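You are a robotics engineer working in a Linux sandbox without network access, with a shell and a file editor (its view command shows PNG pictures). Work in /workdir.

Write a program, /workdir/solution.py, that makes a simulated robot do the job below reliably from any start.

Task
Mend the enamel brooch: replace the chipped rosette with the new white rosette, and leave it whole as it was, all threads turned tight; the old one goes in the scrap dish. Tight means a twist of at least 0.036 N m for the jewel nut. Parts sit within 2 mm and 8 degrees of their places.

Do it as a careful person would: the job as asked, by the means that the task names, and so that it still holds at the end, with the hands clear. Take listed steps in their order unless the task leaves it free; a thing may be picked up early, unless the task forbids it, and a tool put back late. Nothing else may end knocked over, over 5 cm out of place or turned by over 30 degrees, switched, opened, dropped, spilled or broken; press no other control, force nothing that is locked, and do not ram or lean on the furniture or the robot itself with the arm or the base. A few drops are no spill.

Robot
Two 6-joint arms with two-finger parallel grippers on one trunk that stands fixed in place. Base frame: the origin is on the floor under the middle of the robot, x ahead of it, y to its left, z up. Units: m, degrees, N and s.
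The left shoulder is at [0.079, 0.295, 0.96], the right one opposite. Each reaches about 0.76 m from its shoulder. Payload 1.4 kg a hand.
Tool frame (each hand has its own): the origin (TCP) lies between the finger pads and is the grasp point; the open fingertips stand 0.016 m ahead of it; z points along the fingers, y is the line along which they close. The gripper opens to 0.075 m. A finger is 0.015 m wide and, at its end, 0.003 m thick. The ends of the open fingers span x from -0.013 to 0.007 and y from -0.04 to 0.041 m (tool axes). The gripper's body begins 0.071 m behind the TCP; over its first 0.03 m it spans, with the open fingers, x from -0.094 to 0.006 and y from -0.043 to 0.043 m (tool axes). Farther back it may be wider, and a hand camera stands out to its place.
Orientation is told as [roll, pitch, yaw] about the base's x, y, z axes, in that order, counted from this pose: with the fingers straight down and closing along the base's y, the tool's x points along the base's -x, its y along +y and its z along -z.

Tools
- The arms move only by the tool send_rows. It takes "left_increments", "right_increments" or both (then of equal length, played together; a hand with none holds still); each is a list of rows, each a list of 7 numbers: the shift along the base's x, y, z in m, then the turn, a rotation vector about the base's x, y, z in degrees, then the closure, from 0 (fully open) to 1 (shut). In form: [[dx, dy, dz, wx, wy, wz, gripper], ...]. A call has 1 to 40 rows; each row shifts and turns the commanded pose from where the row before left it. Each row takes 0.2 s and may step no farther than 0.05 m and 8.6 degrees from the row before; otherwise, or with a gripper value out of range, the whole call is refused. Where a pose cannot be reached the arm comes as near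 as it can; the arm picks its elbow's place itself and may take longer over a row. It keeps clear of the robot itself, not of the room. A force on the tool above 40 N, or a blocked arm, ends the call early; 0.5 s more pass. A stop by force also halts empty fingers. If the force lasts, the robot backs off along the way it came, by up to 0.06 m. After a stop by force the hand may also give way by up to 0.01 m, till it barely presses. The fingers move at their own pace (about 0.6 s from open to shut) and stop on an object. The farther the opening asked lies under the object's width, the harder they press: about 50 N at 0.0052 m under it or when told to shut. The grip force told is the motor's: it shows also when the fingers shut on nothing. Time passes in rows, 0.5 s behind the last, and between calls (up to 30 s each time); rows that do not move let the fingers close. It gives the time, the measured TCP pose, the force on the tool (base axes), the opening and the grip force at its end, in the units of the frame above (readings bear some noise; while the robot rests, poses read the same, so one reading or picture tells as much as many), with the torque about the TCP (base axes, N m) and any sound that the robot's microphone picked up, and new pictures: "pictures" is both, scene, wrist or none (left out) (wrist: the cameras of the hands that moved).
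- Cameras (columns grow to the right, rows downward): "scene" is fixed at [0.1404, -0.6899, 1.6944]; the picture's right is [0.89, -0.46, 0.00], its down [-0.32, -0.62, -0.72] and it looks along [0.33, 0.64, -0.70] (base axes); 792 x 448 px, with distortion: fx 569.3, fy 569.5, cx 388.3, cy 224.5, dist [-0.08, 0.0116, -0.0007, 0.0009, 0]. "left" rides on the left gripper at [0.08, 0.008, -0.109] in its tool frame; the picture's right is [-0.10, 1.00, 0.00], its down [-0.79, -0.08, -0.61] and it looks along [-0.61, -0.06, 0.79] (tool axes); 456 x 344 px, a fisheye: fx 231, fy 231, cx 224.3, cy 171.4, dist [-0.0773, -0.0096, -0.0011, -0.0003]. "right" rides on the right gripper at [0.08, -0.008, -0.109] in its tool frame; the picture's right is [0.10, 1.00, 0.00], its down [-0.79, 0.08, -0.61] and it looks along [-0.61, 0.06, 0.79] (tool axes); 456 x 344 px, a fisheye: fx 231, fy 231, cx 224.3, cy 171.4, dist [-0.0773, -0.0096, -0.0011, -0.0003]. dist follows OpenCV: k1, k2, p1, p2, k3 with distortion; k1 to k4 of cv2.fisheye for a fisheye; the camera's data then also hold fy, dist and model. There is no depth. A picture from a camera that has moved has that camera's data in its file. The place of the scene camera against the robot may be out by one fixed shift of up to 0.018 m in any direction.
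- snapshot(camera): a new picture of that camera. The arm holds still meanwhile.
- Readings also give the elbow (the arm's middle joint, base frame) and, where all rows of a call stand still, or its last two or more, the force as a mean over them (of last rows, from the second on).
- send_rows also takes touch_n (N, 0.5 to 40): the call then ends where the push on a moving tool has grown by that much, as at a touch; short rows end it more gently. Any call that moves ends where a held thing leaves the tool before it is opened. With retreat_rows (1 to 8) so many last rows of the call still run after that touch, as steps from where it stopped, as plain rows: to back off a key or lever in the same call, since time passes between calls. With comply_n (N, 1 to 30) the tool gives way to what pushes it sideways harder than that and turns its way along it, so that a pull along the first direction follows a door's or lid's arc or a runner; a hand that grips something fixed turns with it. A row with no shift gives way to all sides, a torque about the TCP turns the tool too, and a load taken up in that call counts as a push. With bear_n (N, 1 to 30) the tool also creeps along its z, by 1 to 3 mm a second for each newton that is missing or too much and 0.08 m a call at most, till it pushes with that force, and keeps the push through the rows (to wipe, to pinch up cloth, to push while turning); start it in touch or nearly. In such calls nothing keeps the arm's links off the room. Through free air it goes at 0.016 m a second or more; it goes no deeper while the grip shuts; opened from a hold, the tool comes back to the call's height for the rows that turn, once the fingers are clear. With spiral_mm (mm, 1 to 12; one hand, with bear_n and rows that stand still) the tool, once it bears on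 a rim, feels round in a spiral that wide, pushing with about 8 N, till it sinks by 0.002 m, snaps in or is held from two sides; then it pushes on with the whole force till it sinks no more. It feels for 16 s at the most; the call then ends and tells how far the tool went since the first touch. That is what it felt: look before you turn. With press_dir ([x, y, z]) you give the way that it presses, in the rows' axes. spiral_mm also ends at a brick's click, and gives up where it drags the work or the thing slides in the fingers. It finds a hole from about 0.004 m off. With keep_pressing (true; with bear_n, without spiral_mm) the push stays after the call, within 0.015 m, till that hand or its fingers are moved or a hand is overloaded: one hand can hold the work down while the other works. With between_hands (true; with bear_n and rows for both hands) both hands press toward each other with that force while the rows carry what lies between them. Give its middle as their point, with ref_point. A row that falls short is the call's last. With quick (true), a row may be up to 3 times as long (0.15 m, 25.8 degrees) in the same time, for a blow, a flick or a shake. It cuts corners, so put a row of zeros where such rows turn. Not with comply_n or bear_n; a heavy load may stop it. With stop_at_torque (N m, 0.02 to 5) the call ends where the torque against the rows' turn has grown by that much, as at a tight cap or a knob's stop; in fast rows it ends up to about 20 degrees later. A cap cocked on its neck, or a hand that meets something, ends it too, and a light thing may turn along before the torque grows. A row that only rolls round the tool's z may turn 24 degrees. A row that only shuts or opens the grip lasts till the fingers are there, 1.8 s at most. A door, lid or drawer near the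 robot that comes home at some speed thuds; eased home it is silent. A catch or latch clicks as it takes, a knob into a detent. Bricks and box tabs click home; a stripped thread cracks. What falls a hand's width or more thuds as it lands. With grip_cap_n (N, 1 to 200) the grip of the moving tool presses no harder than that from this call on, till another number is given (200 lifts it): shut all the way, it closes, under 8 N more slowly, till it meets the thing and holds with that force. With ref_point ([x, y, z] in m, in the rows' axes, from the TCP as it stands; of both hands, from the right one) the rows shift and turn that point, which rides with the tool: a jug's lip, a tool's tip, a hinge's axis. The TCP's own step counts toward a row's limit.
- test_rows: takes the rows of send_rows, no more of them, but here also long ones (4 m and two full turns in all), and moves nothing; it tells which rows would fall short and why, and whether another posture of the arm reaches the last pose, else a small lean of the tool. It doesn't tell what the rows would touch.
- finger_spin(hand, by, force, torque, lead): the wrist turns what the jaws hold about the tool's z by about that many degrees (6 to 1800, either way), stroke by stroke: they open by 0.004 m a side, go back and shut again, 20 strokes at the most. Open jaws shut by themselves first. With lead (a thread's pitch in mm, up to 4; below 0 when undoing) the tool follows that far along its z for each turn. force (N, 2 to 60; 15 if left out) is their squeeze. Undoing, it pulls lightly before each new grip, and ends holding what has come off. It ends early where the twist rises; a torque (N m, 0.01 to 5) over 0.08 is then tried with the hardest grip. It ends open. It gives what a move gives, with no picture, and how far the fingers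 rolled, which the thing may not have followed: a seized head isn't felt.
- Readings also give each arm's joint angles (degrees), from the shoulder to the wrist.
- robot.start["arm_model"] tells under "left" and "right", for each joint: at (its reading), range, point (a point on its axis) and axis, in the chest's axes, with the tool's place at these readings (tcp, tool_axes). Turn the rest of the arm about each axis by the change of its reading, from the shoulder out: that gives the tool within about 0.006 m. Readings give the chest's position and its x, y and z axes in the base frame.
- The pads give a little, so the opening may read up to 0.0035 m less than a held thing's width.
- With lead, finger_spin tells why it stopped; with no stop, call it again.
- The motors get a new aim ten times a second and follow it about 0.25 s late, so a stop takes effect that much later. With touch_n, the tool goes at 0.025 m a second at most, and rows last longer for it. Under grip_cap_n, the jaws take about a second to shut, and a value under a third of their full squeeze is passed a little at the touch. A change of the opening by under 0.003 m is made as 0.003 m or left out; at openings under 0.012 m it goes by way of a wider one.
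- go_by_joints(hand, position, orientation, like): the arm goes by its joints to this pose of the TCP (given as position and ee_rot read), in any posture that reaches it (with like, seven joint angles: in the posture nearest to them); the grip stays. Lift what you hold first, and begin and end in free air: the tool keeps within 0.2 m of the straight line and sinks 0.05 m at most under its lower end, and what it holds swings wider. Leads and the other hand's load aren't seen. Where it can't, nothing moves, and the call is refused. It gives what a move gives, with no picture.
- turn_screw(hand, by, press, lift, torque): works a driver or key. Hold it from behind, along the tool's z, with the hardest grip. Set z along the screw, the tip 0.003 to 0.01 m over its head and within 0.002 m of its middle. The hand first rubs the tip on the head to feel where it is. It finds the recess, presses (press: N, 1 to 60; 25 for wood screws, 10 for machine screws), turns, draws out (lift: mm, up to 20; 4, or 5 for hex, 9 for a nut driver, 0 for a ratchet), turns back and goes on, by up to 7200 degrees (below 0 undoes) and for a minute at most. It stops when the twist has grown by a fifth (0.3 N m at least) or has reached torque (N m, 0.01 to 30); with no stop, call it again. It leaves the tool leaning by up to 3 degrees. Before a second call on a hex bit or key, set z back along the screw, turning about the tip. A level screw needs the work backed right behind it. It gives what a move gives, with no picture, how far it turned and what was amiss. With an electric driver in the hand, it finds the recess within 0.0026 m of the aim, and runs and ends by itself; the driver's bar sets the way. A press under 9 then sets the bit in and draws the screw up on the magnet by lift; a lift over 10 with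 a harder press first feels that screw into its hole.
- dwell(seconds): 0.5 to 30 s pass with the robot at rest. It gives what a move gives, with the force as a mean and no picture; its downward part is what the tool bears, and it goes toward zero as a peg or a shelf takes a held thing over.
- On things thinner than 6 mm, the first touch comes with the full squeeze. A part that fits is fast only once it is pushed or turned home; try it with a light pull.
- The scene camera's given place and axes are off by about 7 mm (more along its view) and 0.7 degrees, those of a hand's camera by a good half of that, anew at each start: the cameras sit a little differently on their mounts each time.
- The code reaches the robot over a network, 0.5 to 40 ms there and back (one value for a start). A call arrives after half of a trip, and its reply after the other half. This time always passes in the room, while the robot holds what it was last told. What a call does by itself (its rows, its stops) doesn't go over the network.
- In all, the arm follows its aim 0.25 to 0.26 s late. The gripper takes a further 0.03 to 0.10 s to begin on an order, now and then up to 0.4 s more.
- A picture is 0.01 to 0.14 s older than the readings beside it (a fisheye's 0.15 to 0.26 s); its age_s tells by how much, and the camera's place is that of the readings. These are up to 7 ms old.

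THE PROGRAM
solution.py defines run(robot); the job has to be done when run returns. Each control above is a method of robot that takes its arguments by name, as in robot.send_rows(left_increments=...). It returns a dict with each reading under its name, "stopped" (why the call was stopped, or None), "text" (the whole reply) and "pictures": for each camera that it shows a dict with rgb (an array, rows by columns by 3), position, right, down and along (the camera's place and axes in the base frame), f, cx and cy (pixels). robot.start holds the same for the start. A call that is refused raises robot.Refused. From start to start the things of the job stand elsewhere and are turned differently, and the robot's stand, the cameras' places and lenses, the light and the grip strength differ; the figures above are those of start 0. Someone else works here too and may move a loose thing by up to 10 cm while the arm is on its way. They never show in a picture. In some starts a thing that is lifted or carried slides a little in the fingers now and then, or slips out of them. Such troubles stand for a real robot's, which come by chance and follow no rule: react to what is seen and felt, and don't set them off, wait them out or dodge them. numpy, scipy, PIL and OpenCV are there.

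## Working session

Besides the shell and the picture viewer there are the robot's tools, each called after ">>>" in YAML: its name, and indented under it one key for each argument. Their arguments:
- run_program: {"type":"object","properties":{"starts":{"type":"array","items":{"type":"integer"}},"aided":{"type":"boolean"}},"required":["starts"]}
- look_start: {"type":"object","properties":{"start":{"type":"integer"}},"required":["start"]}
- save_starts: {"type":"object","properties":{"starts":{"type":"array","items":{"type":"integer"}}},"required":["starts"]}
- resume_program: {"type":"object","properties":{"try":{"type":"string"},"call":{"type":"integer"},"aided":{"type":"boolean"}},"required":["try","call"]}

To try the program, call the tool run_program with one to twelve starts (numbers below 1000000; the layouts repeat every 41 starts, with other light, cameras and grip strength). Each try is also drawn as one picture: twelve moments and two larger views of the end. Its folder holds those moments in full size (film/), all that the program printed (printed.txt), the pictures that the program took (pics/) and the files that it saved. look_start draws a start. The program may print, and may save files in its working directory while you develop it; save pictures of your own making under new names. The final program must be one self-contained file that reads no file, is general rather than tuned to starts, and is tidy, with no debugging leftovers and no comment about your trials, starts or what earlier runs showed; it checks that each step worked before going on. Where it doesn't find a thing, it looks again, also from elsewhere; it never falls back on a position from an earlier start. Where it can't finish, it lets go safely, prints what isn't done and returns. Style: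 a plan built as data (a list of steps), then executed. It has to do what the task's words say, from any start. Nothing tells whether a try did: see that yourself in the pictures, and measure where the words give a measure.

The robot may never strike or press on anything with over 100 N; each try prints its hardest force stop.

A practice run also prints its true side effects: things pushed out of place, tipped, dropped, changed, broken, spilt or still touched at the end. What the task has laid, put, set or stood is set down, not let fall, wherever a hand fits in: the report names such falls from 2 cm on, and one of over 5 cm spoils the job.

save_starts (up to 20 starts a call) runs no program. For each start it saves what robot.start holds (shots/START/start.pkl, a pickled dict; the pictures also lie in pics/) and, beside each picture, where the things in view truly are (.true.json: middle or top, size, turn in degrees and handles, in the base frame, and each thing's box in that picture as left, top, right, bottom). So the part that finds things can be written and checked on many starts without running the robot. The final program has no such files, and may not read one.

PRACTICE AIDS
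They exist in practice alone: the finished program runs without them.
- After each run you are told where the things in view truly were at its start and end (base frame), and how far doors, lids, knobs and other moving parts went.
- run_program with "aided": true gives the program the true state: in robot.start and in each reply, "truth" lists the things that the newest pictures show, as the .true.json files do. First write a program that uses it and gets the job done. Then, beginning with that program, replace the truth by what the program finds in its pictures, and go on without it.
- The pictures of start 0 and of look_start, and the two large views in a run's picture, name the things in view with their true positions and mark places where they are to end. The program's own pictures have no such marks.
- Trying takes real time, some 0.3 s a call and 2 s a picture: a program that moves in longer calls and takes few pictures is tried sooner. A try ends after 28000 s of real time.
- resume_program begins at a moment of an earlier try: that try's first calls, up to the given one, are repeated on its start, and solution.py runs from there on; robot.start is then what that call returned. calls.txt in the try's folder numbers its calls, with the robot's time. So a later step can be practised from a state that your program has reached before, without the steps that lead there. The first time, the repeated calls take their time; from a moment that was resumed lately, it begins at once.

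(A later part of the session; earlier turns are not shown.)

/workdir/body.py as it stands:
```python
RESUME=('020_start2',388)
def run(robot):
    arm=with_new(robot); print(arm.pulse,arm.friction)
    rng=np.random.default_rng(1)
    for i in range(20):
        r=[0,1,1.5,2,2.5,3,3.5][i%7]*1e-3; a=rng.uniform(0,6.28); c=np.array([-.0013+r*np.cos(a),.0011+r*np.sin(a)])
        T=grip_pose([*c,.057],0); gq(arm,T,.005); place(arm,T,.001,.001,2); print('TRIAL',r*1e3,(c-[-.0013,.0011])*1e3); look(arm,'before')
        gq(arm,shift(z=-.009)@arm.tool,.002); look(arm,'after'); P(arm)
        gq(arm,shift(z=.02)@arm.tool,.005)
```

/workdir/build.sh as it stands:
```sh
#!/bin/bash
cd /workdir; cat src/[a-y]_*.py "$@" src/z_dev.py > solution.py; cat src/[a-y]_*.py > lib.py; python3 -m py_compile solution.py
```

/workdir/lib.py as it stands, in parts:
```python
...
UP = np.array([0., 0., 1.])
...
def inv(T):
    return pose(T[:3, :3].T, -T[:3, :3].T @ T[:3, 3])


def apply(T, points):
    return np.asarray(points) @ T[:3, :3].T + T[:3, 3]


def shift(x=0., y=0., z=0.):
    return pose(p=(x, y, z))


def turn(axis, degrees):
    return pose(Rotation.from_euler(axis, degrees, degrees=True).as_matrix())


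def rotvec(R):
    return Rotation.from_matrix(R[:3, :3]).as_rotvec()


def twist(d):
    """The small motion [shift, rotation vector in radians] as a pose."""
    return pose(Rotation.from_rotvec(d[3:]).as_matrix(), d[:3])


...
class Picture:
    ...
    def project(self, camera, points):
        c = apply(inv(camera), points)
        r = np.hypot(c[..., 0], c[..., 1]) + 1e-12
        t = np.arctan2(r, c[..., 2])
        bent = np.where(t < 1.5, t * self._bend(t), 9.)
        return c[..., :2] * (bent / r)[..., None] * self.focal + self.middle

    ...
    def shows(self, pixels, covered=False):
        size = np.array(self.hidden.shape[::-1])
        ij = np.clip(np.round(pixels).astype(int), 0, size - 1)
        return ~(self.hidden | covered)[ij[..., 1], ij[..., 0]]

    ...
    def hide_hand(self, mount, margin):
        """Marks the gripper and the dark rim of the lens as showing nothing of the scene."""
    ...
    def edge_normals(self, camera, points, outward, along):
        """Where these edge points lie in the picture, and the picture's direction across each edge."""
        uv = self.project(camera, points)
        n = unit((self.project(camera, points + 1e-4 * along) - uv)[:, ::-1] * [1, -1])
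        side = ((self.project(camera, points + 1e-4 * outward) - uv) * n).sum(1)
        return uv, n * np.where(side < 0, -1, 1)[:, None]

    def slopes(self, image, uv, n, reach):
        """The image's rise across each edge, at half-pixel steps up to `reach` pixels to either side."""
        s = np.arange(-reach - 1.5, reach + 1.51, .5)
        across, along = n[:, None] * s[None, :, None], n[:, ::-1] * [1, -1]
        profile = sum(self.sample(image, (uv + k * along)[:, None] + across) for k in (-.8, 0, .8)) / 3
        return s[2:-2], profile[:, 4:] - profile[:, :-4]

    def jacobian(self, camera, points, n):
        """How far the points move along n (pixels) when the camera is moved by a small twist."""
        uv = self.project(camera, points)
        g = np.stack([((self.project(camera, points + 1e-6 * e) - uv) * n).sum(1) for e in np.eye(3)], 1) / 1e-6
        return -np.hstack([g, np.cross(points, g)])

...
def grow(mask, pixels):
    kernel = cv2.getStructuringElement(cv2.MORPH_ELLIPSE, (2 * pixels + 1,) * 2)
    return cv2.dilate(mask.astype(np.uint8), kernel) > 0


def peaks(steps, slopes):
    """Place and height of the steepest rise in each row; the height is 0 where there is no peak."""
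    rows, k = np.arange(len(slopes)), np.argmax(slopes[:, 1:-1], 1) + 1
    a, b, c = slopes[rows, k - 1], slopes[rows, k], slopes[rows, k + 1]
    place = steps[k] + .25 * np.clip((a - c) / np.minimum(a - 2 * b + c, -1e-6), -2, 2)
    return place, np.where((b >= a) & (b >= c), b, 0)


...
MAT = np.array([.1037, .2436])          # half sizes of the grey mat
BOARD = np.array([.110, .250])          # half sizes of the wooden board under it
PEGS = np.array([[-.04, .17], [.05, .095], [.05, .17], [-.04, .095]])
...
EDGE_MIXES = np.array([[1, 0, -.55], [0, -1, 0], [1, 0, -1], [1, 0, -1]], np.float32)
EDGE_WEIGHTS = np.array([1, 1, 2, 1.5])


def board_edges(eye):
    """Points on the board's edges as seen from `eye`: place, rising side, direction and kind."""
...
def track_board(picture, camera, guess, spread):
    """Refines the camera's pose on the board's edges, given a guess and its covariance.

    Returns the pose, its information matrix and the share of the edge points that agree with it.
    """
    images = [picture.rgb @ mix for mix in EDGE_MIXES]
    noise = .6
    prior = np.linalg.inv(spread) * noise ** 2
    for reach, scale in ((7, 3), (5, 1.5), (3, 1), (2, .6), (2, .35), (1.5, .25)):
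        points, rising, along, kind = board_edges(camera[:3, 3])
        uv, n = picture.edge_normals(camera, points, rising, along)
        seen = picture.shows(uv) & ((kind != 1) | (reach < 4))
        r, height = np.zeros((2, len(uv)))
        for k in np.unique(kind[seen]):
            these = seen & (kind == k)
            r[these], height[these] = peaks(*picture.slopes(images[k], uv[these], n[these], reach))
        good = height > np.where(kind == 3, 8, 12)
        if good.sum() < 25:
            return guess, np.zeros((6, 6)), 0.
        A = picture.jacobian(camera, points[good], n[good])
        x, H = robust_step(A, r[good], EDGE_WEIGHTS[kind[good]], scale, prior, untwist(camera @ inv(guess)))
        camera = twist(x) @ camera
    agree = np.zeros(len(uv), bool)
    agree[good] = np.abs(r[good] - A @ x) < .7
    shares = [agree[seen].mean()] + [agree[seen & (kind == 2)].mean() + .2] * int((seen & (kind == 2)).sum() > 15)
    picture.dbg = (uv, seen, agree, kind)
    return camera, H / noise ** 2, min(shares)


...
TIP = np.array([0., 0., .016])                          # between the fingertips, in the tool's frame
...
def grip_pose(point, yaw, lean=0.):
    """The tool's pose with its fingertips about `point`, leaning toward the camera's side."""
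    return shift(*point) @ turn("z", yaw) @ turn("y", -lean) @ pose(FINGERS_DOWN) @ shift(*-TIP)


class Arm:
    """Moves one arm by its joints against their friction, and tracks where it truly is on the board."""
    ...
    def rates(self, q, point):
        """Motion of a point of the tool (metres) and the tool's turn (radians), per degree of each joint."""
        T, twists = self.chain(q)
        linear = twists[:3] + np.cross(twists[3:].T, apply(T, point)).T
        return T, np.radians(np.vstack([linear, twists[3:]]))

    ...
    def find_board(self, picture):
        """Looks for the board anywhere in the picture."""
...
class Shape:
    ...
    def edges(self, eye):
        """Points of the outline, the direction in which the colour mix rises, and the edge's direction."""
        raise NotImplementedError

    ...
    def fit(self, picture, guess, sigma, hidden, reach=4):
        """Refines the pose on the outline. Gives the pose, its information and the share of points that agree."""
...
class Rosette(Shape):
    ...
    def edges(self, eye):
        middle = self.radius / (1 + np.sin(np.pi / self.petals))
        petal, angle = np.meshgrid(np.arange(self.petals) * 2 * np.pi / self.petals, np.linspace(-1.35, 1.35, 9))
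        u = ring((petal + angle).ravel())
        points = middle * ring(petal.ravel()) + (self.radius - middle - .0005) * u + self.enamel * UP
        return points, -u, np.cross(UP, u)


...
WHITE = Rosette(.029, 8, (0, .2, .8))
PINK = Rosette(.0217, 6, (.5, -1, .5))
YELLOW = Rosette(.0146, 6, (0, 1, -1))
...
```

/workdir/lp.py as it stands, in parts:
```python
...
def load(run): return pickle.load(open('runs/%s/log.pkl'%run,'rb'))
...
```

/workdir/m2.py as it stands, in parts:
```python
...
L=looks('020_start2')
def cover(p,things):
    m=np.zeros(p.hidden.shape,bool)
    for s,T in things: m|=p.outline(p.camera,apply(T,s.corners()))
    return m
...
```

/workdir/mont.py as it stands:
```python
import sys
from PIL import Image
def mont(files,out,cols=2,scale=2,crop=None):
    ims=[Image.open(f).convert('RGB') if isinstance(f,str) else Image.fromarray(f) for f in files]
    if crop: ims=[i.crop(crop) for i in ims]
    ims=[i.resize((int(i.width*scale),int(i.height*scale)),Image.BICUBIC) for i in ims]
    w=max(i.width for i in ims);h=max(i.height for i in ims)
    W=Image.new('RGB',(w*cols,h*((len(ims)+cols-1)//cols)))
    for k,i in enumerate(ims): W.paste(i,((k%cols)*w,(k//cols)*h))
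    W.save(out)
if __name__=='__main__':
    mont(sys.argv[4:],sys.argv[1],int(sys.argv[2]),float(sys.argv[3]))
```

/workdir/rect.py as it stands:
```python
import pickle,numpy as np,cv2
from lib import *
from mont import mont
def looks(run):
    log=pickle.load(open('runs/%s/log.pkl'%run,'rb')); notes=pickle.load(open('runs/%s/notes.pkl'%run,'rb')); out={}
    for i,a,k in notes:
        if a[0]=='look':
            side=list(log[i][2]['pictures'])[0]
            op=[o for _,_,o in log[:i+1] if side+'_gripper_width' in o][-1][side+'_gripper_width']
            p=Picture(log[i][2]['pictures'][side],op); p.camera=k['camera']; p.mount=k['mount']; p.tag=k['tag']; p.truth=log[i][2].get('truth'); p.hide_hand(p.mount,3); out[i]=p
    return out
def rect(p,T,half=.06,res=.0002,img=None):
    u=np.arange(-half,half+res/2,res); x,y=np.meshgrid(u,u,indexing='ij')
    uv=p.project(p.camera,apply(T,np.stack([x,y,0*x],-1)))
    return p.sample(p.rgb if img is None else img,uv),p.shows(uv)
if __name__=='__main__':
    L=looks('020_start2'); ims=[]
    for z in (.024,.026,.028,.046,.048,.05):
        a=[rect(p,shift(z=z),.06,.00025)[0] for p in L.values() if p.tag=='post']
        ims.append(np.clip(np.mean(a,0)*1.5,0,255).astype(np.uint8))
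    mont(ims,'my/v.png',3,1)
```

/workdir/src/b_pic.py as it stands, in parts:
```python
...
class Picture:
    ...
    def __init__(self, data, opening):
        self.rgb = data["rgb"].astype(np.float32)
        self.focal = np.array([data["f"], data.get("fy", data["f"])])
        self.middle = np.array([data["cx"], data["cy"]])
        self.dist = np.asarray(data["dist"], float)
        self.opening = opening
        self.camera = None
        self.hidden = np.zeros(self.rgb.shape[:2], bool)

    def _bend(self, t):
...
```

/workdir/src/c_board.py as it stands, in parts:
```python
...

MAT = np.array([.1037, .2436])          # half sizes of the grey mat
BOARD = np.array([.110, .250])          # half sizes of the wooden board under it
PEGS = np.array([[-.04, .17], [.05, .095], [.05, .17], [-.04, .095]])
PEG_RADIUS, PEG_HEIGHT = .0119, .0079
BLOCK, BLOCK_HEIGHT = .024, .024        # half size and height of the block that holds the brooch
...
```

View /workdir/my/v.png

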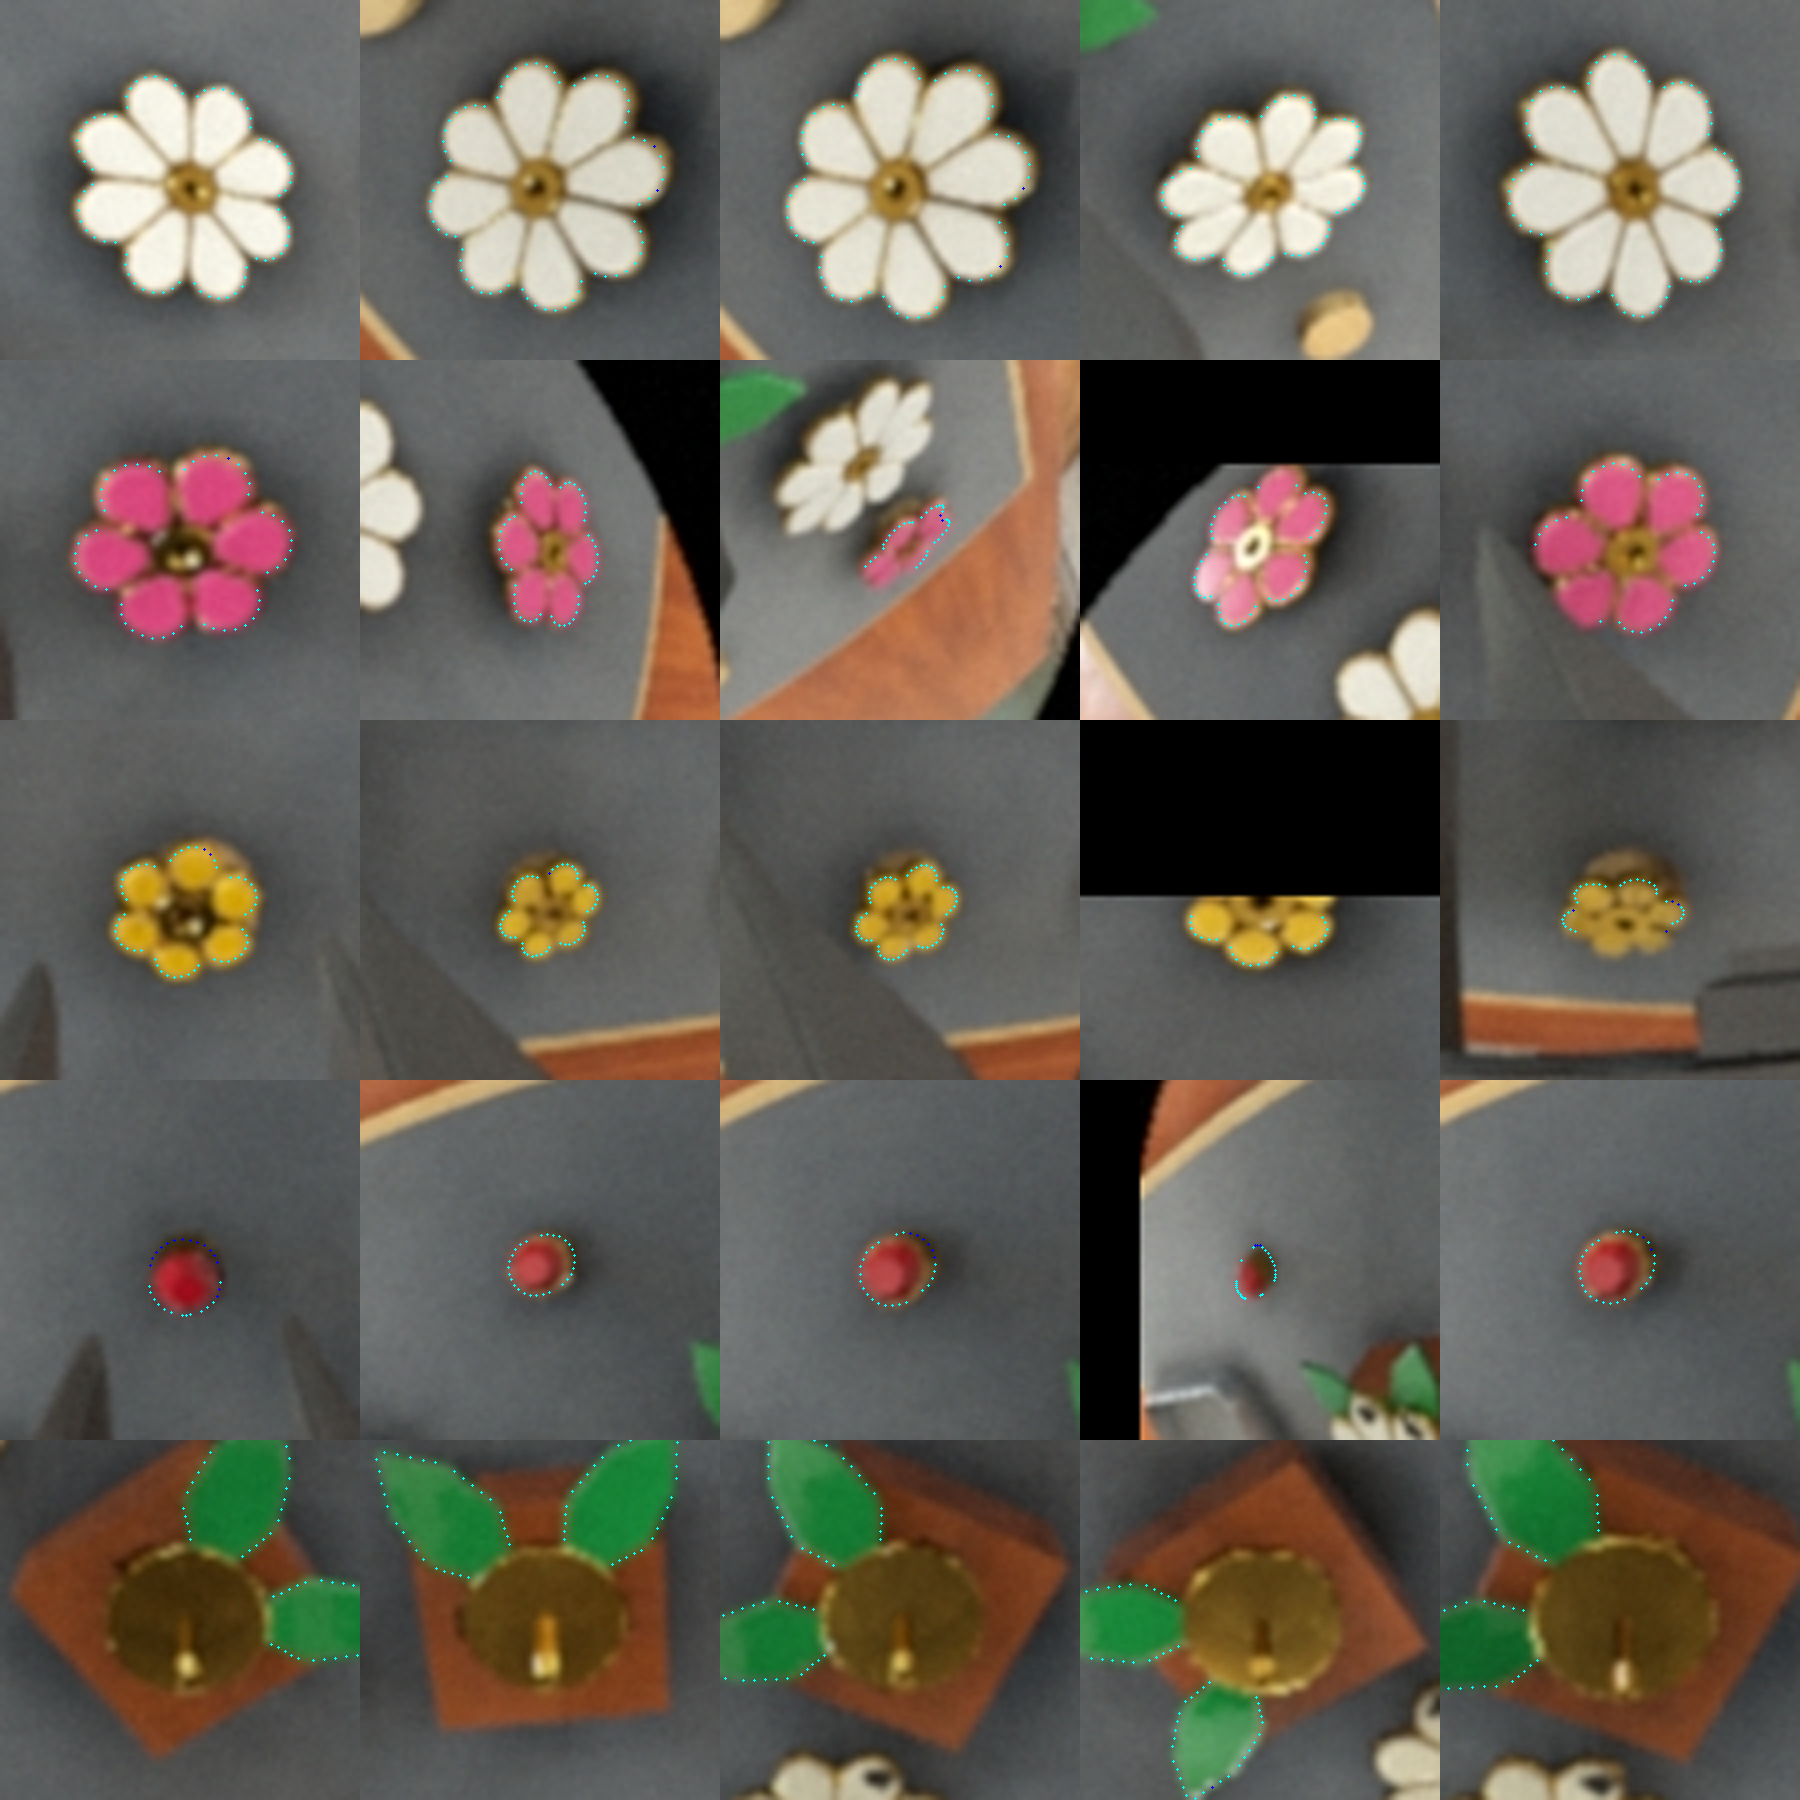

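```bash
cd /workdir; cat > ba.py <<'E'
from m2 import *
import lib
ids=[i for i in L if i<=368]
obs=[]
WT=shift(-.04,.095,.008)@turn('z',10)
for i in ids:
    p=L[i]; cam=p.camera
    things=[(WHITE,WT),(WHITE,shift(z=.027)),(PINK,shift(z=.04))]
    if i>262: things.append((YELLOW,shift(.049,.093,.008)))
    if i>296: things.append((PINK,shift(-.041,.171,.008)))
    if i>332: things.append((WHITE,shift(.015,-.075,.0)))
    cov=grow(cover(p,things),3)
    pts,ris,al,kind=board_edges(cam[:3,3]); uv,n=p.edge_normals(cam,pts,ris,al); seen=p.shows(uv,cov)
    r,h=np.zeros((2,len(uv)))
    for k in np.unique(kind[seen]):
        t=seen&(kind==k); r[t],h[t]=peaks(*p.slopes(p.rgb@EDGE_MIXES[k],uv[t],n[t],1.5))
    g=seen&(h>np.where(kind==3,8,12))
    o=[pts[g],ris[g],kind[g],uv[g]+r[g,None]*n[g],n[g]]
    T,H,sh=WHITE.fit(p,WT,np.array([.002,.002,.003,3,3,10]),False)
    P,ris,al=WHITE.edges(None); uv,n=p.edge_normals(inv(T)@cam,P,ris,al); seen=p.shows(uv)
    r,h=peaks(*p.slopes(p.rgb@np.float32(WHITE.mix),uv,n,1.5)); g=seen&(h>15)
    o2=[apply(WT,P)[g],(ris@WT[:3,:3].T)[g],np.full(g.sum(),4),uv[g]+r[g,None]*n[g],n[g]]
    obs.append((p,cam.copy(),[np.concatenate([a,b]) for a,b in zip(o,o2)]))
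names='f cx cy k1 k2 fy matx maty brdx brdy brdz pegr pegh blk b0 b1 b2 b3 b4 wx wy wz wyaw wr matz pegx pegy matcx matcy'.split()
sc=dict(zip(names,[1,1,1,.01,.01,1]+[.001]*8+[1]*5+[.001]*3+[.01]+[.001]*6))
F0=obs[0][0].focal.copy();M0=obs[0][0].middle.copy();D0=obs[0][0].dist.copy()
def resid(p,cam,o,g):
    g={k:g.get(k,0)*sc[k] for k in names}
    P,ris,kind,m,n=o; P=P.copy()
    p.focal=F0+g['f']+[0,g['fy']];p.middle=M0+[g['cx'],g['cy']];p.dist=D0+[g['k1'],g['k2'],0,0]
    k=kind==0; P[k]+=ris[k]*[g['matx'],g['maty'],0]+[g['matcx'],g['matcy'],g['matz']]
    k=kind==1; P[k]+=ris[k]*[g['brdx'],g['brdy'],0]+[0,0,g['brdz']]
    k=kind==2; P[k]+=-ris[k]*g['pegr']+(P[k,2:]>.001)*UP*g['pegh']+[g['pegx'],g['pegy'],0]
    k=kind==3; P[k]+=-ris[k]*g['blk']
    k=kind==4; d=(P[k]-WT[:3,3])*[1,1,0]; P[k]+=[g['wx'],g['wy'],g['wz']]+np.cross(UP,d)*g['wyaw']+d/.029*g['wr']
    return ((m-p.project(cam,P))*n).sum(1)-np.array([g['b%d'%j] for j in range(5)])[kind],P
def solve(free):
    g={k:0. for k in free}; cams=[o[1].copy() for o in obs]
    for it in range(6):
        S=np.eye(len(free))*1.;b=-np.array([g[k] for k in free])*1.; keep=[]; R=[];K=[]
        for (p,_,o),cam in zip(obs,cams):
            B=np.stack([(resid(p,cam,o,g)[0]-resid(p,cam,o,{**g,k:g[k]+.01})[0])/.01 for k in free],1)
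            r,P=resid(p,cam,o,g); A=p.jacobian(cam,P,o[4]); w=1/(1+(r/.35)**2)
            Hc=A.T@(A*w[:,None])+np.eye(6)*10; E=A.T@(B*w[:,None]); Hi=np.linalg.inv(Hc)
            S+=B.T@(B*w[:,None])-E.T@Hi@E; b+=B.T@(w*r)-E.T@Hi@(A.T@(w*r)); keep.append((Hi,E,A.T@(w*r))); R.append(r);K.append(o[2])
        x=np.linalg.solve(S,b)
        for k,v in zip(free,x): g[k]+=v
        cams=[twist(Hi@(a-E@x))@c for c,(Hi,E,a) in zip(cams,keep)]
    R=np.concatenate(R);K=np.concatenate(K)
    print({k:round(float(v),2) for k,v in g.items()}); print('  mad',[round(np.median(np.abs(R[K==k]))*1.48,3) for k in range(5)],'cost',np.log1p((R/.35)**2).mean())
    d=np.array([np.r_[(apply(c@inv(o[0].mount),TIP)-apply(o[1]@inv(o[0].mount),TIP))*1e3,np.degrees(rotvec(c@inv(o[1])))] for c,o in zip(cams,obs)]); print('  tip change',d.mean(0),d.std(0))
W='wx wy wz wyaw wr b4'.split()
solve(W)
solve(W+'matx maty brdx brdy brdz pegr pegh blk b0 b1 b2 b3'.split())
solve(W+'matx maty brdx brdy brdz pegr pegh blk b0 b1 b2 b3 f cx cy k1 k2 fy'.split())
solve(W+'matx maty brdx brdy brdz pegr pegh blk b0 b1 b2 b3 matz'.split())
solve(W+'matx maty brdx brdy brdz pegr pegh blk b0 b1 b2 b3 matz pegx pegy'.split())
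E
python3 ba.py
```

```text
{'wx': -0.21, 'wy': 0.02, 'wz': 0.09, 'wyaw': -0.01, 'wr': -0.05, 'b4': 0.17}
  mad [np.float64(0.143), np.float64(0.158), np.float64(0.173), np.float64(0.212), np.float64(0.244)] cost 0.26334140921242116
  tip change [ 0.08  0.1  -0.11  0.   -0.05 -0.01] [0.45 0.35 0.21 0.14 0.21 0.06]
{'wx': -0.1, 'wy': -0.13, 'wz': 0.23, 'wyaw': -0.01, 'wr': -0.15, 'b4': 0.16, 'matx': 0.42, 'maty': 0.74, 'brdx': -0.64, 'brdy': -0.1, 'brdz': -0.0, 'pegr': 0.14, 'pegh': -0.1, 'blk': -0.08, 'b0': -0.58, 'b1': 0.22, 'b2': 0.16, 'b3': 0.04}
  mad [np.float64(0.11), np.float64(0.118), np.float64(0.166), np.float64(0.218), np.float64(0.242)] cost 0.1879443199823821
  tip change [ 0.08  0.15 -0.44  0.01 -0.05 -0.03] [0.5  0.39 0.2  0.15 0.17 0.06]
{'wx': -0.13, 'wy': -0.04, 'wz': 0.09, 'wyaw': 0.02, 'wr': -0.11, 'b4': 0.18, 'matx': 0.61, 'maty': 0.71, 'brdx': -0.46, 'brdy': -0.16, 'brdz': 0.04, 'pegr': 0.13, 'pegh': -0.18, 'blk': -0.16, 'b0': -0.72, 'b1': 0.07, 'b2': 0.14, 'b3': -0.1, 'f': 0.96, 'cx': 0.17, 'cy': 0.1, 'k1': -0.24, 'k2': 0.07, 'fy': -0.02}
  mad [np.float64(0.106), np.float64(0.12), np.float64(0.157), np.float64(0.221), np.float64(0.241)] cost 0.1849114399826907
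  tip change [ 0.03  0.29  0.19  0.   -0.05  0.03] [0.52 0.39 0.2  0.18 0.18 0.06]
{'wx': -0.1, 'wy': -0.11, 'wz': 0.12, 'wyaw': -0.01, 'wr': -0.15, 'b4': 0.16, 'matx': 0.43, 'maty': 0.78, 'brdx': -0.63, 'brdy': -0.06, 'brdz': -0.15, 'pegr': 0.11, 'pegh': -0.25, 'blk': -0.11, 'b0': -0.56, 'b1': 0.24, 'b2': 0.11, 'b3': -0.04, 'matz': -0.16}
  mad [np.float64(0.11), np.float64(0.118), np.float64(0.167), np.float64(0.22), np.float64(0.242)] cost 0.18780358709494344
  tip change [ 0.07  0.16 -0.52  0.01 -0.05 -0.02] [0.49 0.39 0.21 0.15 0.17 0.06]
{'wx': -0.16, 'wy': -0.11, 'wz': 0.1, 'wyaw': 0.01, 'wr': -0.16, 'b4': 0.16, 'matx': 0.44, 'maty': 0.81, 'brdx': -0.62, 'brdy': -0.02, 'brdz': -0.26, 'pegr': 0.06, 'pegh': -0.2, 'blk': -0.12, 'b0': -0.53, 'b1': 0.27, 'b2': 0.09, 'b3': -0.08, 'matz': -0.26, 'pegx': -0.12, 'pegy': -0.03}
  mad [np.float64(0.107), np.float64(0.119), np.float64(0.168), np.float64(0.225), np.float64(0.244)] cost 0.18690116400377535
  tip change [ 0.01  0.16 -0.54  0.02 -0.08 -0.02] [0.5  0.39 0.21 0.15 0.17 0.06]
```

```bash
cd /workdir; sed -i 's/^MAT = np.array(\[.1037, .2436\]) /MAT = np.array([.104, .244])   /; s/^PEG_RADIUS, PEG_HEIGHT = .0119, .0079/PEG_RADIUS, PEG_HEIGHT = .012, .008/' src/c_board.py; ./build.sh exp_common.py body.py; sed -i '/^solve(/d' ba.py; cat >> ba.py <<'E'
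solve(W+'b0 b1 b2 b3 brdz'.split())
solve(W+'b0 b1 b2 b3 brdz brdx brdy'.split())
solve(W+'b0 b1 b2 b3 brdz matx maty'.split())
E
python3 ba.py; python3 - <<'E'
import pickle,numpy as np
for s in range(0,41,4):
    st=pickle.load(open('/workdir/shots/%d/start.pkl'%s,'rb'))
    p=st['pictures']['left']; print(s,p['f'],p.get('fy'),p['cx'],p['cy'],p['dist'])
E
```

```text
{'wx': -0.13, 'wy': -0.03, 'wz': 0.13, 'wyaw': -0.03, 'wr': -0.1, 'b4': 0.18, 'b0': -0.41, 'b1': -0.2, 'b2': 0.18, 'b3': 0.08, 'brdz': 0.29}
  mad [np.float64(0.139), np.float64(0.163), np.float64(0.176), np.float64(0.22), np.float64(0.246)] cost 0.22974732557954003
  tip change [ 0.11  0.16 -0.33  0.01 -0.05 -0.03] [0.46 0.4  0.19 0.14 0.19 0.06]
{'wx': -0.11, 'wy': -0.1, 'wz': 0.27, 'wyaw': -0.0, 'wr': -0.15, 'b4': 0.16, 'b0': -0.45, 'b1': 0.31, 'b2': 0.19, 'b3': 0.12, 'brdz': 0.02, 'brdx': -0.72, 'brdy': -0.31}
  mad [np.float64(0.117), np.float64(0.12), np.float64(0.168), np.float64(0.223), np.float64(0.243)] cost 0.18984657741941527
  tip change [ 0.07  0.17 -0.38  0.01 -0.06 -0.02] [0.48 0.37 0.2  0.15 0.17 0.06]
{'wx': -0.15, 'wy': 0.0, 'wz': 0.07, 'wyaw': -0.05, 'wr': -0.08, 'b4': 0.18, 'b0': -0.67, 'b1': -0.18, 'b2': 0.19, 'b3': 0.05, 'brdz': 0.25, 'matx': 0.41, 'maty': 0.46}
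  mad [np.float64(0.132), np.float64(0.147), np.float64(0.192), np.float64(0.223), np.float64(0.25)] cost 0.2222837129107449
  tip change [ 0.12  0.17 -0.32  0.01 -0.05 -0.04] [0.46 0.43 0.2  0.14 0.2  0.07]
0 231.0 231.0 224.3 171.4 [-0.0773 -0.0096 -0.0011 -0.0003]
4 231.0 231.0 224.3 171.4 [-0.0773 -0.0096 -0.0011 -0.0003]
8 231.0 231.0 224.3 171.4 [-0.0773 -0.0096 -0.0011 -0.0003]
12 231.0 231.0 224.3 171.4 [-0.0773 -0.0096 -0.0011 -0.0003]
16 231.0 231.0 224.3 171.4 [-0.0773 -0.0096 -0.0011 -0.0003]
20 231.0 231.0 224.3 171.4 [-0.0773 -0.0096 -0.0011 -0.0003]
24 231.0 231.0 224.3 171.4 [-0.0773 -0.0096 -0.0011 -0.0003]
28 231.0 231.0 224.3 171.4 [-0.0773 -0.0096 -0.0011 -0.0003]
32 231.0 231.0 224.3 171.4 [-0.0773 -0.0096 -0.0011 -0.0003]
36 231.0 231.0 224.3 171.4 [-0.0773 -0.0096 -0.0011 -0.0003]
40 231.0 231.0 224.3 171.4 [-0.0773 -0.0096 -0.0011 -0.0003]
```

```bash
cd /workdir; python3 - <<'E'
s=open('/workdir/src/c_board.py').read()
s=s.replace("BOARD = np.array([.110, .250])  ","BOARD = np.array([.1093, .2497])")
s=s.replace("EDGE_WEIGHTS = np.array([1, 1, 2, 1.5])","EDGE_WEIGHTS = np.array([1, 1, 2, 1.5])\nEDGE_BLUR = np.array([-.45, .3, .2, .1])    # pixels by which blur shifts these edges")
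s=s.replace("        good = height > np.where(kind == 3, 8, 12)","        r -= EDGE_BLUR[kind]\n        good = height > np.where(kind == 3, 8, 12)")
s=s.replace("seen = picture.shows(uv) &","seen = picture.shows(uv, picture.covered) &")
open('/workdir/src/c_board.py','w').write(s)
s=open('/workdir/src/b_pic.py').read()
s=s.replace("        self.hidden = np.zeros(self.rgb.shape[:2], bool)\n","        self.hidden = np.zeros(self.rgb.shape[:2], bool)      # by the hand\n        self.covered = self.hidden                            # the board, by the things on it\n")
open('/workdir/src/b_pic.py','w').write(s)
E
./build.sh exp_common.py body.py; cat > r1.py <<'E'
from lib import *
import pickle
np.set_printoptions(precision=1,suppress=True,linewidth=200)
class R: pass
for s in (24,10,13,0,12,17,1,7,2,14,3,6,16):
    r=R(); r.start=pickle.load(open('shots/%d/start.pkl'%s,'rb'))
    import json,glob
    tt=[t for f in glob.glob('shots/%d/pics/*.true.json'%s) for t in (lambda j:j if isinstance(j,list) else j.get('things',j))(json.load(open(f)))]
    b=[t for t in tt if t['name']=='brooch board'][0]; b=b.get('centre') or b.get('middle')
    side='left' if b[1]>0 else 'right'
    a=Arm(r,side); a.base=shift(-b[0],-b[1],-.759)
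    if s==24: print(a.limits, a.pivots)
    print(s,b,side)
    for lean in (0,6,12,18):
        row=''
        for yaw in range(-180,181,15):
            qs=[a.solve(grip_pose([0,0,z],yaw,lean),np.r_[a.q[:5],np.clip(a.q[5]-yaw*0,-110,110)]) for z in (.03,.07)]
            row+=' %3d'%min(q[2] for q in qs) if all(q is not None for q in qs) else '   .'
        print('  ',lean,'\t',row)
E
python3 r1.py
```

```text
[[-143.  168.]
 [ -83.  113.]
 [  18.  170.]
 [ -85.   85.]
 [   6.  174.]
 [-114.  114.]] [[0.1 0.3 0.9]
 [0.1 0.3 1. ]
 [0.1 0.3 1.2]
 [0.4 0.2 1.2]
 [0.4 0.2 1.2]
 [0.4 0.2 1.1]]
24 [0.558, 0.13, 0.766] left
   0 	    .   .   .   .   .   .   .   .   .   .   .   .   .   .   .   .   .   .  32   .   .   .   .   .   .
   6 	    .   .   .   .   .   .   .   .   .   .   .   .   .   .   .   .   .   .   .   .   .   .   .   .   .
   12 	    .   .   .   .   .   .   .   .  22  25  27  27  26  24  18   .   .   .   .   .   .   .   .   .   .
   18 	    .   .   .   .   .   .  29  40  46  50  53  53  52  49  43  35   .   .   .   .   .   .   .   .   .
10 [0.508, 0.03, 0.766] left
   0 	    .   .   .   .   .   .   .   .   .   .   .   .   .   .   .   .   .  34   .   .   .   .   .   .   .
   6 	    .   .   .   .   .   .   .   .   .   .   .   .   .   .   .   .   .   .   .   .   .   .   .   .   .
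   12 	    .   .   .   .   .   .   .  28  30  32  32  32  30  27  23   .   .   .   .   .   .   .   .   .   .
   18 	    .   .   .   .   .  31  41  48  52  54  55  54  52  47  40  29   .   .   .   .   .   .   .   .   .
13 [0.508, -0.07, 0.766] right
   0 	    .   .   .   .   .   .  55  48  39   .   .   .   .   .   .   .   .   .   .  31  43  51   .   .   .
   6 	    .   .   .   .   .   .   .  44  41  37  32  27  21   .   .   .  23  29  34  38  42  46   .   .   .
   12 	    .   .   .   .   .   .   .  39  42  44  46  48  49  49  50  49  48  47  45  43  41   .   .   .   .
   18 	    .   .   .   .   .   .   .   .  42  50  56  60  63  65  65  64  62  59  54  47  39   .   .   .   .
0 [0.508, 0.08, 0.766] left
   0 	    .   .   .  54  47  37   .   .   .   .   .   .   .   .   .  30  42  51  58   .   .   .   .   .   .
   6 	    .   .   .  49  46  43  39  35  32  29  27  28  30  33  37  41  44  48  51   .   .   .   .   .   .
   12 	    .   .   .  42  45  47  49  50  51  52  53  52  52  51  50  48  46  44   .   .   .   .   .   .   .
   18 	    .   .   .   .  42  50  56  61  64  67  68  67  66  63  59  53  46  38   .   .   .   .   .   .   .
12 [0.458, -0.02, 0.766] right
   0 	    .   .   .   .   .   .   .  62  55  48  39  28   .   .   .   .   .   .  32  42  51  58  64   .   .
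   6 	    .   .   .   .   .   .   .  57  54  52  49  46  44  42  42  42  43  45  47  50  53  55  58   .   .
   12 	    .   .   .   .   .   .   .  51  53  55  56  58  59  59  60  60  59  58  57  56  54   .   .   .   .
   18 	    .   .   .   .   .   .   .  44  51  57  62  67  70  72  73  73  71  69  65  61  55  49   .   .   .
17 [0.458, 0.03, 0.766] left
   0 	    .   .  67  61  55  48  40  31   .   .   .   .  26  36  44  52  59  65   .   .   .   .   .   .   .
   6 	    .   .  61  59  57  54  52  49  48  47  47  47  49  51  53  55  58  60   .   .   .   .   .   .   .
   12 	    .   .   .  56  58  59  61  62  62  63  63  63  62  61  60  58  57  55   .   .   .   .   .   .   .
   18 	    .   .   .  52  58  64  68  72  74  75  76  75  73  70  66  61  55  49   .   .   .   .   .   .   .
1 [0.458, -0.07, 0.766] right
   0 	    .   .   .   .   .   .   .  73  68  62  57  51  47  44  42  44  47  51  57  62  68  73   .   .   .
   6 	    .   .   .   .   .   .   .  70  68  66  64  62  61  60  60  60  61  62  64  66  68  70   .   .   .
   12 	    .   .   .   .   .   .   .  67  68  69  70  71  72  73  73  73  72  71  70  69  68  67   .   .   .
   18 	    .   .   .   .   .   .   .  63  68  72  76  79  82  83  84  83  82  79  76  72  68  63   .   .   .
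7 [0.408, -0.07, 0.766] right
   0 	    .   .   .   .   .   .   .  90  86  82  78  74  71  69  68  68  70  72  76  80  84  88  92   .   .
   6 	    .   .   .   .   .   .   .  87  86  84  82  81  80  79  79  79  80  81  82  83  85  86  88   .   .
   12 	    .   .   .   .   .   .   .  84  85  86  87  88  88  89  89  89  88  88  87  86  85  84   .   .   .
   18 	    .   .   .   .   .   .   .  80  84  88  91  94  96  97  98  98  97  95  92  89  86  82   .   .   .
2 [0.408, 0.03, 0.766] left
   0 	    .   .  83  78  74  69  64  60  58  56  56  58  61  64  69  74  78  83   .   .   .   .   .   .   .
   6 	    .   .  79  77  75  74  72  71  70  69  69  70  71  72  74  75  77  79   .   .   .   .   .   .   .
   12 	    .   .  75  76  77  78  79  80  80  80  80  80  80  79  78  77  76  75   .   .   .   .   .   .   .
   18 	    .   .   .  74  78  82  85  88  90  90  90  89  88  85  82  78  74   .   .   .   .   .   .   .   .
14 [0.408, 0.13, 0.766] left
   0 	    .   .   . 100  96  92  89  86  83  81  81  81  82  84  87  90  94  98 101   .   .   .   .   .   .
   6 	    .   .   .  97  96  94  93  92  91  90  90  90  90  91  92  94  95  96  98   .   .   .   .   .   .
   12 	    .   .   .  94  95  96  97  98  98  98  99  99  98  98  97  96  96  95   .   .   .   .   .   .   .
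   18 	    .   .   .  91  94  97 100 103 105 106 107 107 106 104 102  99  96  93   .   .   .   .   .   .   .
3 [0.358, 0.03, 0.766] left
   0 	    .   .  95  91  87  83  80  77  75  75  75  76  79  82  86  89  93  97   .   .   .   .   .   .   .
   6 	    .   .  92  91  89  88  87  86  85  85  85  85  86  87  89  90  92   .   .   .   .   .   .   .   .
   12 	    .   .  89  90  91  92  93  93  94  94  94  94  93  92  91  91  90   .   .   .   .   .   .   .   .
   18 	    .   .  86  89  93  96  99 101 102 103 102 101  99  97  94  91  87   .   .   .   .   .   .   .   .
6 [0.358, 0.13, 0.766] left
   0 	    .   . 114 111 108 105 102 100  98  96  96  96  98  99 102 105 108 111 114   .   .   .   .   .   .
   6 	    .   .   . 110 109 107 106 105 104 104 104 104 104 105 106 107 108 110   .   .   .   .   .   .   .
   12 	    .   .   . 108 108 109 110 111 111 111 111 111 111 111 110 109 108 108   .   .   .   .   .   .   .
   18 	    .   .   . 105 108 111 113 116 117 118 119 118 117 116 114 111 108 105   .   .   .   .   .   .   .
16 [0.358, -0.07, 0.766] right
   0 	    .   .   .   .   .   .   . 104 100  97  93  90  88  86  85  85  86  87  90  93  97 100 104   .   .
   6 	    .   .   .   .   .   .   . 101  99  98  97  96  95  94  94  94  94  95  96  97  98  99 101   .   .
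   12 	    .   .   .   .   .   .   .  97  98  99 100 101 101 102 102 102 102 101 101 100  99  98  97   .   .
   18 	    .   .   .   .   .   .   .   .  97 100 103 105 108 109 110 110 109 108 106 103 100  97   .   .   .
```

```bash
cd /workdir; cat > r2.py <<'E'
from lib import *
import pickle
np.set_printoptions(precision=1,suppress=True,linewidth=200)
class R: pass
r=R(); r.start=pickle.load(open('shots/2/start.pkl','rb'))
a=Arm(r,'left'); a.base=shift(-.408,-.03,-.759)
print(a.pivots*1e3,a.axes,a.home[:3,3]*1e3)
for lean in (0,6,10,12,14,18):
    qs=[];q=a.q
    for yaw in range(-128,53,15):
        q=a.solve(grip_pose([0,0,.046],yaw,lean),q); qs.append(q)
    qs=np.array(qs); print(lean,np.ptp(qs,axis=0),np.abs(np.diff(qs,axis=0)).sum(0))
    if lean in(0,12): print(qs.T)
print(a.rates(qs[6],TIP)[1][:3]*1e3)
E
python3 r2.py
```

```text
[[  60.   300.   919.2]
 [  77.4  290.1  960.1]
 [ 129.1  260.5 1217.3]
 [ 347.7  135.9 1234.1]
 [ 382.4  116.  1160.4]
 [ 348.2  135.1 1124.8]] [[ 0.   0.  -1. ]
 [ 0.5  0.9  0. ]
 [ 0.5  0.9  0. ]
 [ 0.5  0.9  0. ]
 [ 0.9 -0.5  0. ]
 [ 0.   0.   1. ]] [304.1 133.4 993.9]
0 [ 11.4  10.6  19.5   8.8   0.  168.6] [ 11.4  21.2  38.8  17.6   0.  168.6]
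[[ 43.5  43.2  42.5  41.6  40.4  39.2  37.8  36.5  35.2  34.   33.1  32.4  32.1]
 [ 44.7  47.2  49.7  51.9  53.7  54.9  55.3  54.9  53.8  52.   49.8  47.3  44.7]
 [ 79.2  74.6  70.1  66.   62.7  60.5  59.7  60.4  62.6  65.8  69.9  74.4  79. ]
 [ 56.2  58.2  60.2  62.1  63.6  64.6  65.   64.7  63.7  62.2  60.3  58.3  56.2]
 [ 90.   90.   90.   90.   90.   90.   90.   90.   90.   90.   90.   90.   90. ]
 [-84.5 -69.8 -55.5 -41.4 -27.5 -13.8  -0.2  13.5  27.2  41.   55.1  69.4  84.1]]
6 [  6.4   3.9   7.    2.7  12.  173.5] [  6.4   7.8  13.8   5.3  12.  173.5]
10 [  3.    0.2   0.5  10.1  20.  176.9] [  3.    0.3   1.   20.2  20.  176.9]
12 [  1.3   2.1   4.1  13.9  24.  178.6] [  1.3   4.2   8.1  27.7  24.  178.6]
[[ 38.4  38.4  38.4  38.3  38.1  38.   37.8  37.6  37.5  37.3  37.2  37.1  37.1]
 [ 43.7  43.2  42.6  42.2  41.9  41.7  41.7  41.7  41.9  42.2  42.6  43.2  43.8]
 [ 79.5  80.6  81.6  82.5  83.1  83.5  83.6  83.5  83.1  82.5  81.6  80.6  79.5]
 [ 56.6  53.   49.6  46.7  44.6  43.2  42.7  43.2  44.5  46.7  49.5  52.9  56.5]
 [ 78.   78.4  79.7  81.6  84.1  86.9  90.   93.   95.9  98.4 100.3 101.5 102. ]
 [-89.5 -74.2 -59.1 -44.1 -29.3 -14.7  -0.2  14.3  28.9  43.7  58.7  73.8  89.1]]
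14 [  0.4   4.    7.5  17.6  28.  180.4] [  0.4   8.   15.1  35.2  28.  180.4]
18 [  3.8   7.8  14.3  25.3  36.  184. ] [  3.8  15.5  28.6  50.4  36.  184. ]
[[-4.7 -2.1 -5.1 -3.5  2.  -0.5]
 [-6.1  1.7  3.9  2.8  2.5 -0.6]
 [ 0.  -7.3 -4.6 -0.7  0.  -0. ]]
```

```bash
cd /workdir; cat > d1.py <<'E'
from lib import *
import pickle,json,glob
from mont import mont
from rect import rect
class R: pass
ims=[];pics=[]
for s in range(0,41):
    r=R(); r.start=pickle.load(open('shots/%d/start.pkl'%s,'rb'))
    tt=[t for f in glob.glob('shots/%d/pics/*.true.json'%s) for t in (lambda j:j if isinstance(j,list) else j.get('things',j))(json.load(open(f)))]
    g=lambda n:[t for t in tt if t['name']==n and 'centre' in t][0]
    b=np.array(g('brooch board')['centre'])-[0,0,.007]
    a=Arm(r,'right'); p=a.finger_pictures[0]; p.hide_hand(a.mount,4); ok=a.find_board(p)
    d=np.array(g('scrap dish')['centre'])-b
    print(s,ok,round(p.share,2),np.round(d*1e3),g('scrap dish')['yaw'],g('scrap dish')['size'],np.round((np.array(g('new white rosette')['centre'])-b)*1e3),g('new white rosette')['yaw'],g('yellow rosette')['yaw'],g('pink rosette')['yaw'])
    if ok: ims.append(np.clip(rect(p,shift(d[0],d[1],.018),.08,.0007)[0],0,255).astype(np.uint8)); pics.append((s,p,d))
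pickle.dump(pics,open('my/startpics.pkl','wb'))
mont(ims,'my/v.png',8,1)
E
python3 d1.py
```

```text
0 True 0.97 [  20. -160.    9.] -90.0 [0.11, 0.1, 0.018] [-40.  95.  11.] -80.0 -90.0 -90.0
1 True 0.9 [  20. -160.    9.] -90.0 [0.11, 0.1, 0.018] [-40.  95.  11.] -80.0 -90.0 -90.0
2 True 0.93 [  20. -160.    9.] -90.0 [0.11, 0.1, 0.018] [-40.  95.  11.] -80.0 -90.0 -90.0
3 True 0.93 [  20. -160.    9.] -90.0 [0.11, 0.1, 0.018] [-40.  95.  11.] -80.0 -90.0 -90.0
4 True 0.91 [  20. -160.    9.] -90.0 [0.11, 0.1, 0.018] [-40.  95.  11.] -80.0 -90.0 -90.0
5 True 0.91 [  20. -160.    9.] -90.0 [0.11, 0.1, 0.018] [-40.  95.  11.] -80.0 -90.0 -90.0
6 True 0.94 [  20. -160.    9.] -90.0 [0.11, 0.1, 0.018] [-40.  95.  11.] -80.0 -90.0 -90.0
7 True 0.93 [  20. -160.    9.] -90.0 [0.11, 0.1, 0.018] [-40.  95.  11.] -80.0 -90.0 -90.0
8 True 0.94 [  20. -160.    9.] -90.0 [0.11, 0.1, 0.018] [-40.  95.  11.] -80.0 -90.0 -90.0
9 True 0.93 [  20. -160.    9.] -90.0 [0.11, 0.1, 0.018] [-40.  95.  11.] -80.0 -90.0 -90.0
10 True 0.91 [  20. -160.    9.] -90.0 [0.11, 0.1, 0.018] [-40.  95.  11.] -80.0 -90.0 -90.0
11 True 0.93 [  20. -160.    9.] -90.0 [0.11, 0.1, 0.018] [-40.  95.  11.] -80.0 -90.0 -90.0
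12 True 0.89 [  20. -160.    9.] -90.0 [0.11, 0.1, 0.018] [-40.  95.  11.] -80.0 -90.0 -90.0
13 True 0.89 [  20. -160.    9.] -90.0 [0.11, 0.1, 0.018] [-40.  95.  11.] -80.0 -90.0 -90.0
14 True 0.92 [  20. -160.    9.] -90.0 [0.11, 0.1, 0.018] [-40.  95.  11.] -80.0 -90.0 -90.0
15 True 0.92 [ 18. -97.   9.] -92.0 [0.11, 0.1, 0.018] [-40.  95.  11.] -80.0 -90.0 -90.0
16 True 0.72 [  20. -160.    9.] -90.0 [0.11, 0.1, 0.018] [-40.  95.  11.] -80.0 -90.0 -90.0
17 True 0.88 [  20. -160.    9.] -90.0 [0.11, 0.1, 0.018] [-40.  95.  11.] -80.0 -90.0 -90.0
18 True 0.92 [  20. -160.    9.] -90.0 [0.11, 0.1, 0.018] [-40.  95.  11.] -80.0 -90.0 -90.0
19 True 0.95 [  20. -160.    9.] -90.0 [0.11, 0.1, 0.018] [-40.  95.  11.] -80.0 -90.0 -90.0
20 True 0.73 [  20. -160.    9.] -90.0 [0.11, 0.1, 0.018] [-40.  95.  11.] -80.0 -90.0 -90.0
21 True 0.95 [  20. -160.    9.] -90.0 [0.11, 0.1, 0.018] [-40.  95.  11.] -80.0 -90.0 -90.0
22 True 0.94 [  20. -160.    9.] -90.0 [0.11, 0.1, 0.018] [-40.  95.  11.] -80.0 -90.0 -90.0
23 True 0.94 [  20. -160.    9.] -90.0 [0.11, 0.1, 0.018] [-40.  95.  11.] -80.0 -90.0 -90.0
24 True 0.99 [  20. -160.    9.] -90.0 [0.11, 0.1, 0.018] [-40.  95.  11.] -80.0 -90.0 -90.0
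25 True 0.93 [  20. -160.    9.] -90.0 [0.11, 0.1, 0.018] [-40.  95.  11.] -80.0 -90.0 -90.0
26 True 0.9 [  20. -160.    9.] -90.0 [0.11, 0.1, 0.018] [-40.  95.  11.] -80.0 -90.0 -90.0
27 True 0.94 [  20. -160.    9.] -90.0 [0.11, 0.1, 0.018] [-40.  95.  11.] -80.0 -90.0 -90.0
28 True 0.91 [  20. -160.    9.] -90.0 [0.11, 0.1, 0.018] [-40.  95.  11.] -80.0 -90.0 -90.0
29 True 0.95 [  20. -160.    9.] -90.0 [0.11, 0.1, 0.018] [-40.  95.  11.] -80.0 -90.0 -90.0
30 True 0.95 [  20. -160.    9.] -90.0 [0.11, 0.1, 0.018] [-40.  95.  11.] -80.0 -90.0 -90.0
31 True 0.92 [  20. -160.    9.] -90.0 [0.11, 0.1, 0.018] [-40.  95.  11.] -80.0 -90.0 -90.0
32 True 0.93 [  20. -160.    9.] -90.0 [0.11, 0.1, 0.018] [-40.  95.  11.] -80.0 -90.0 -90.0
33 True 0.9 [  20. -160.    9.] -90.0 [0.11, 0.1, 0.018] [-40.  95.  11.] -80.0 -90.0 -90.0
34 True 0.94 [  20. -160.    9.] -90.0 [0.11, 0.1, 0.018] [-40.  95.  11.] -80.0 -90.0 -90.0
35 True 0.93 [  20. -160.    9.] -90.0 [0.11, 0.1, 0.018] [-40.  95.  11.] -80.0 -90.0 -90.0
36 True 0.95 [  20. -160.    9.] -90.0 [0.11, 0.1, 0.018] [-40.  95.  11.] -80.0 -90.0 -90.0
37 True 0.92 [  20. -160.    9.] -90.0 [0.11, 0.1, 0.018] [-40.  95.  11.] -80.0 -90.0 -90.0
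38 True 0.97 [  20. -160.    9.] -90.0 [0.11, 0.1, 0.018] [-40.  95.  11.] -80.0 -90.0 -90.0
39 True 0.96 [  20. -160.    9.] -90.0 [0.11, 0.1, 0.018] [-40.  95.  11.] -80.0 -90.0 -90.0
40 True 0.95 [  20. -160.    9.] -90.0 [0.11, 0.1, 0.018] [-40.  95.  11.] -80.0 -90.0 -90.0
```

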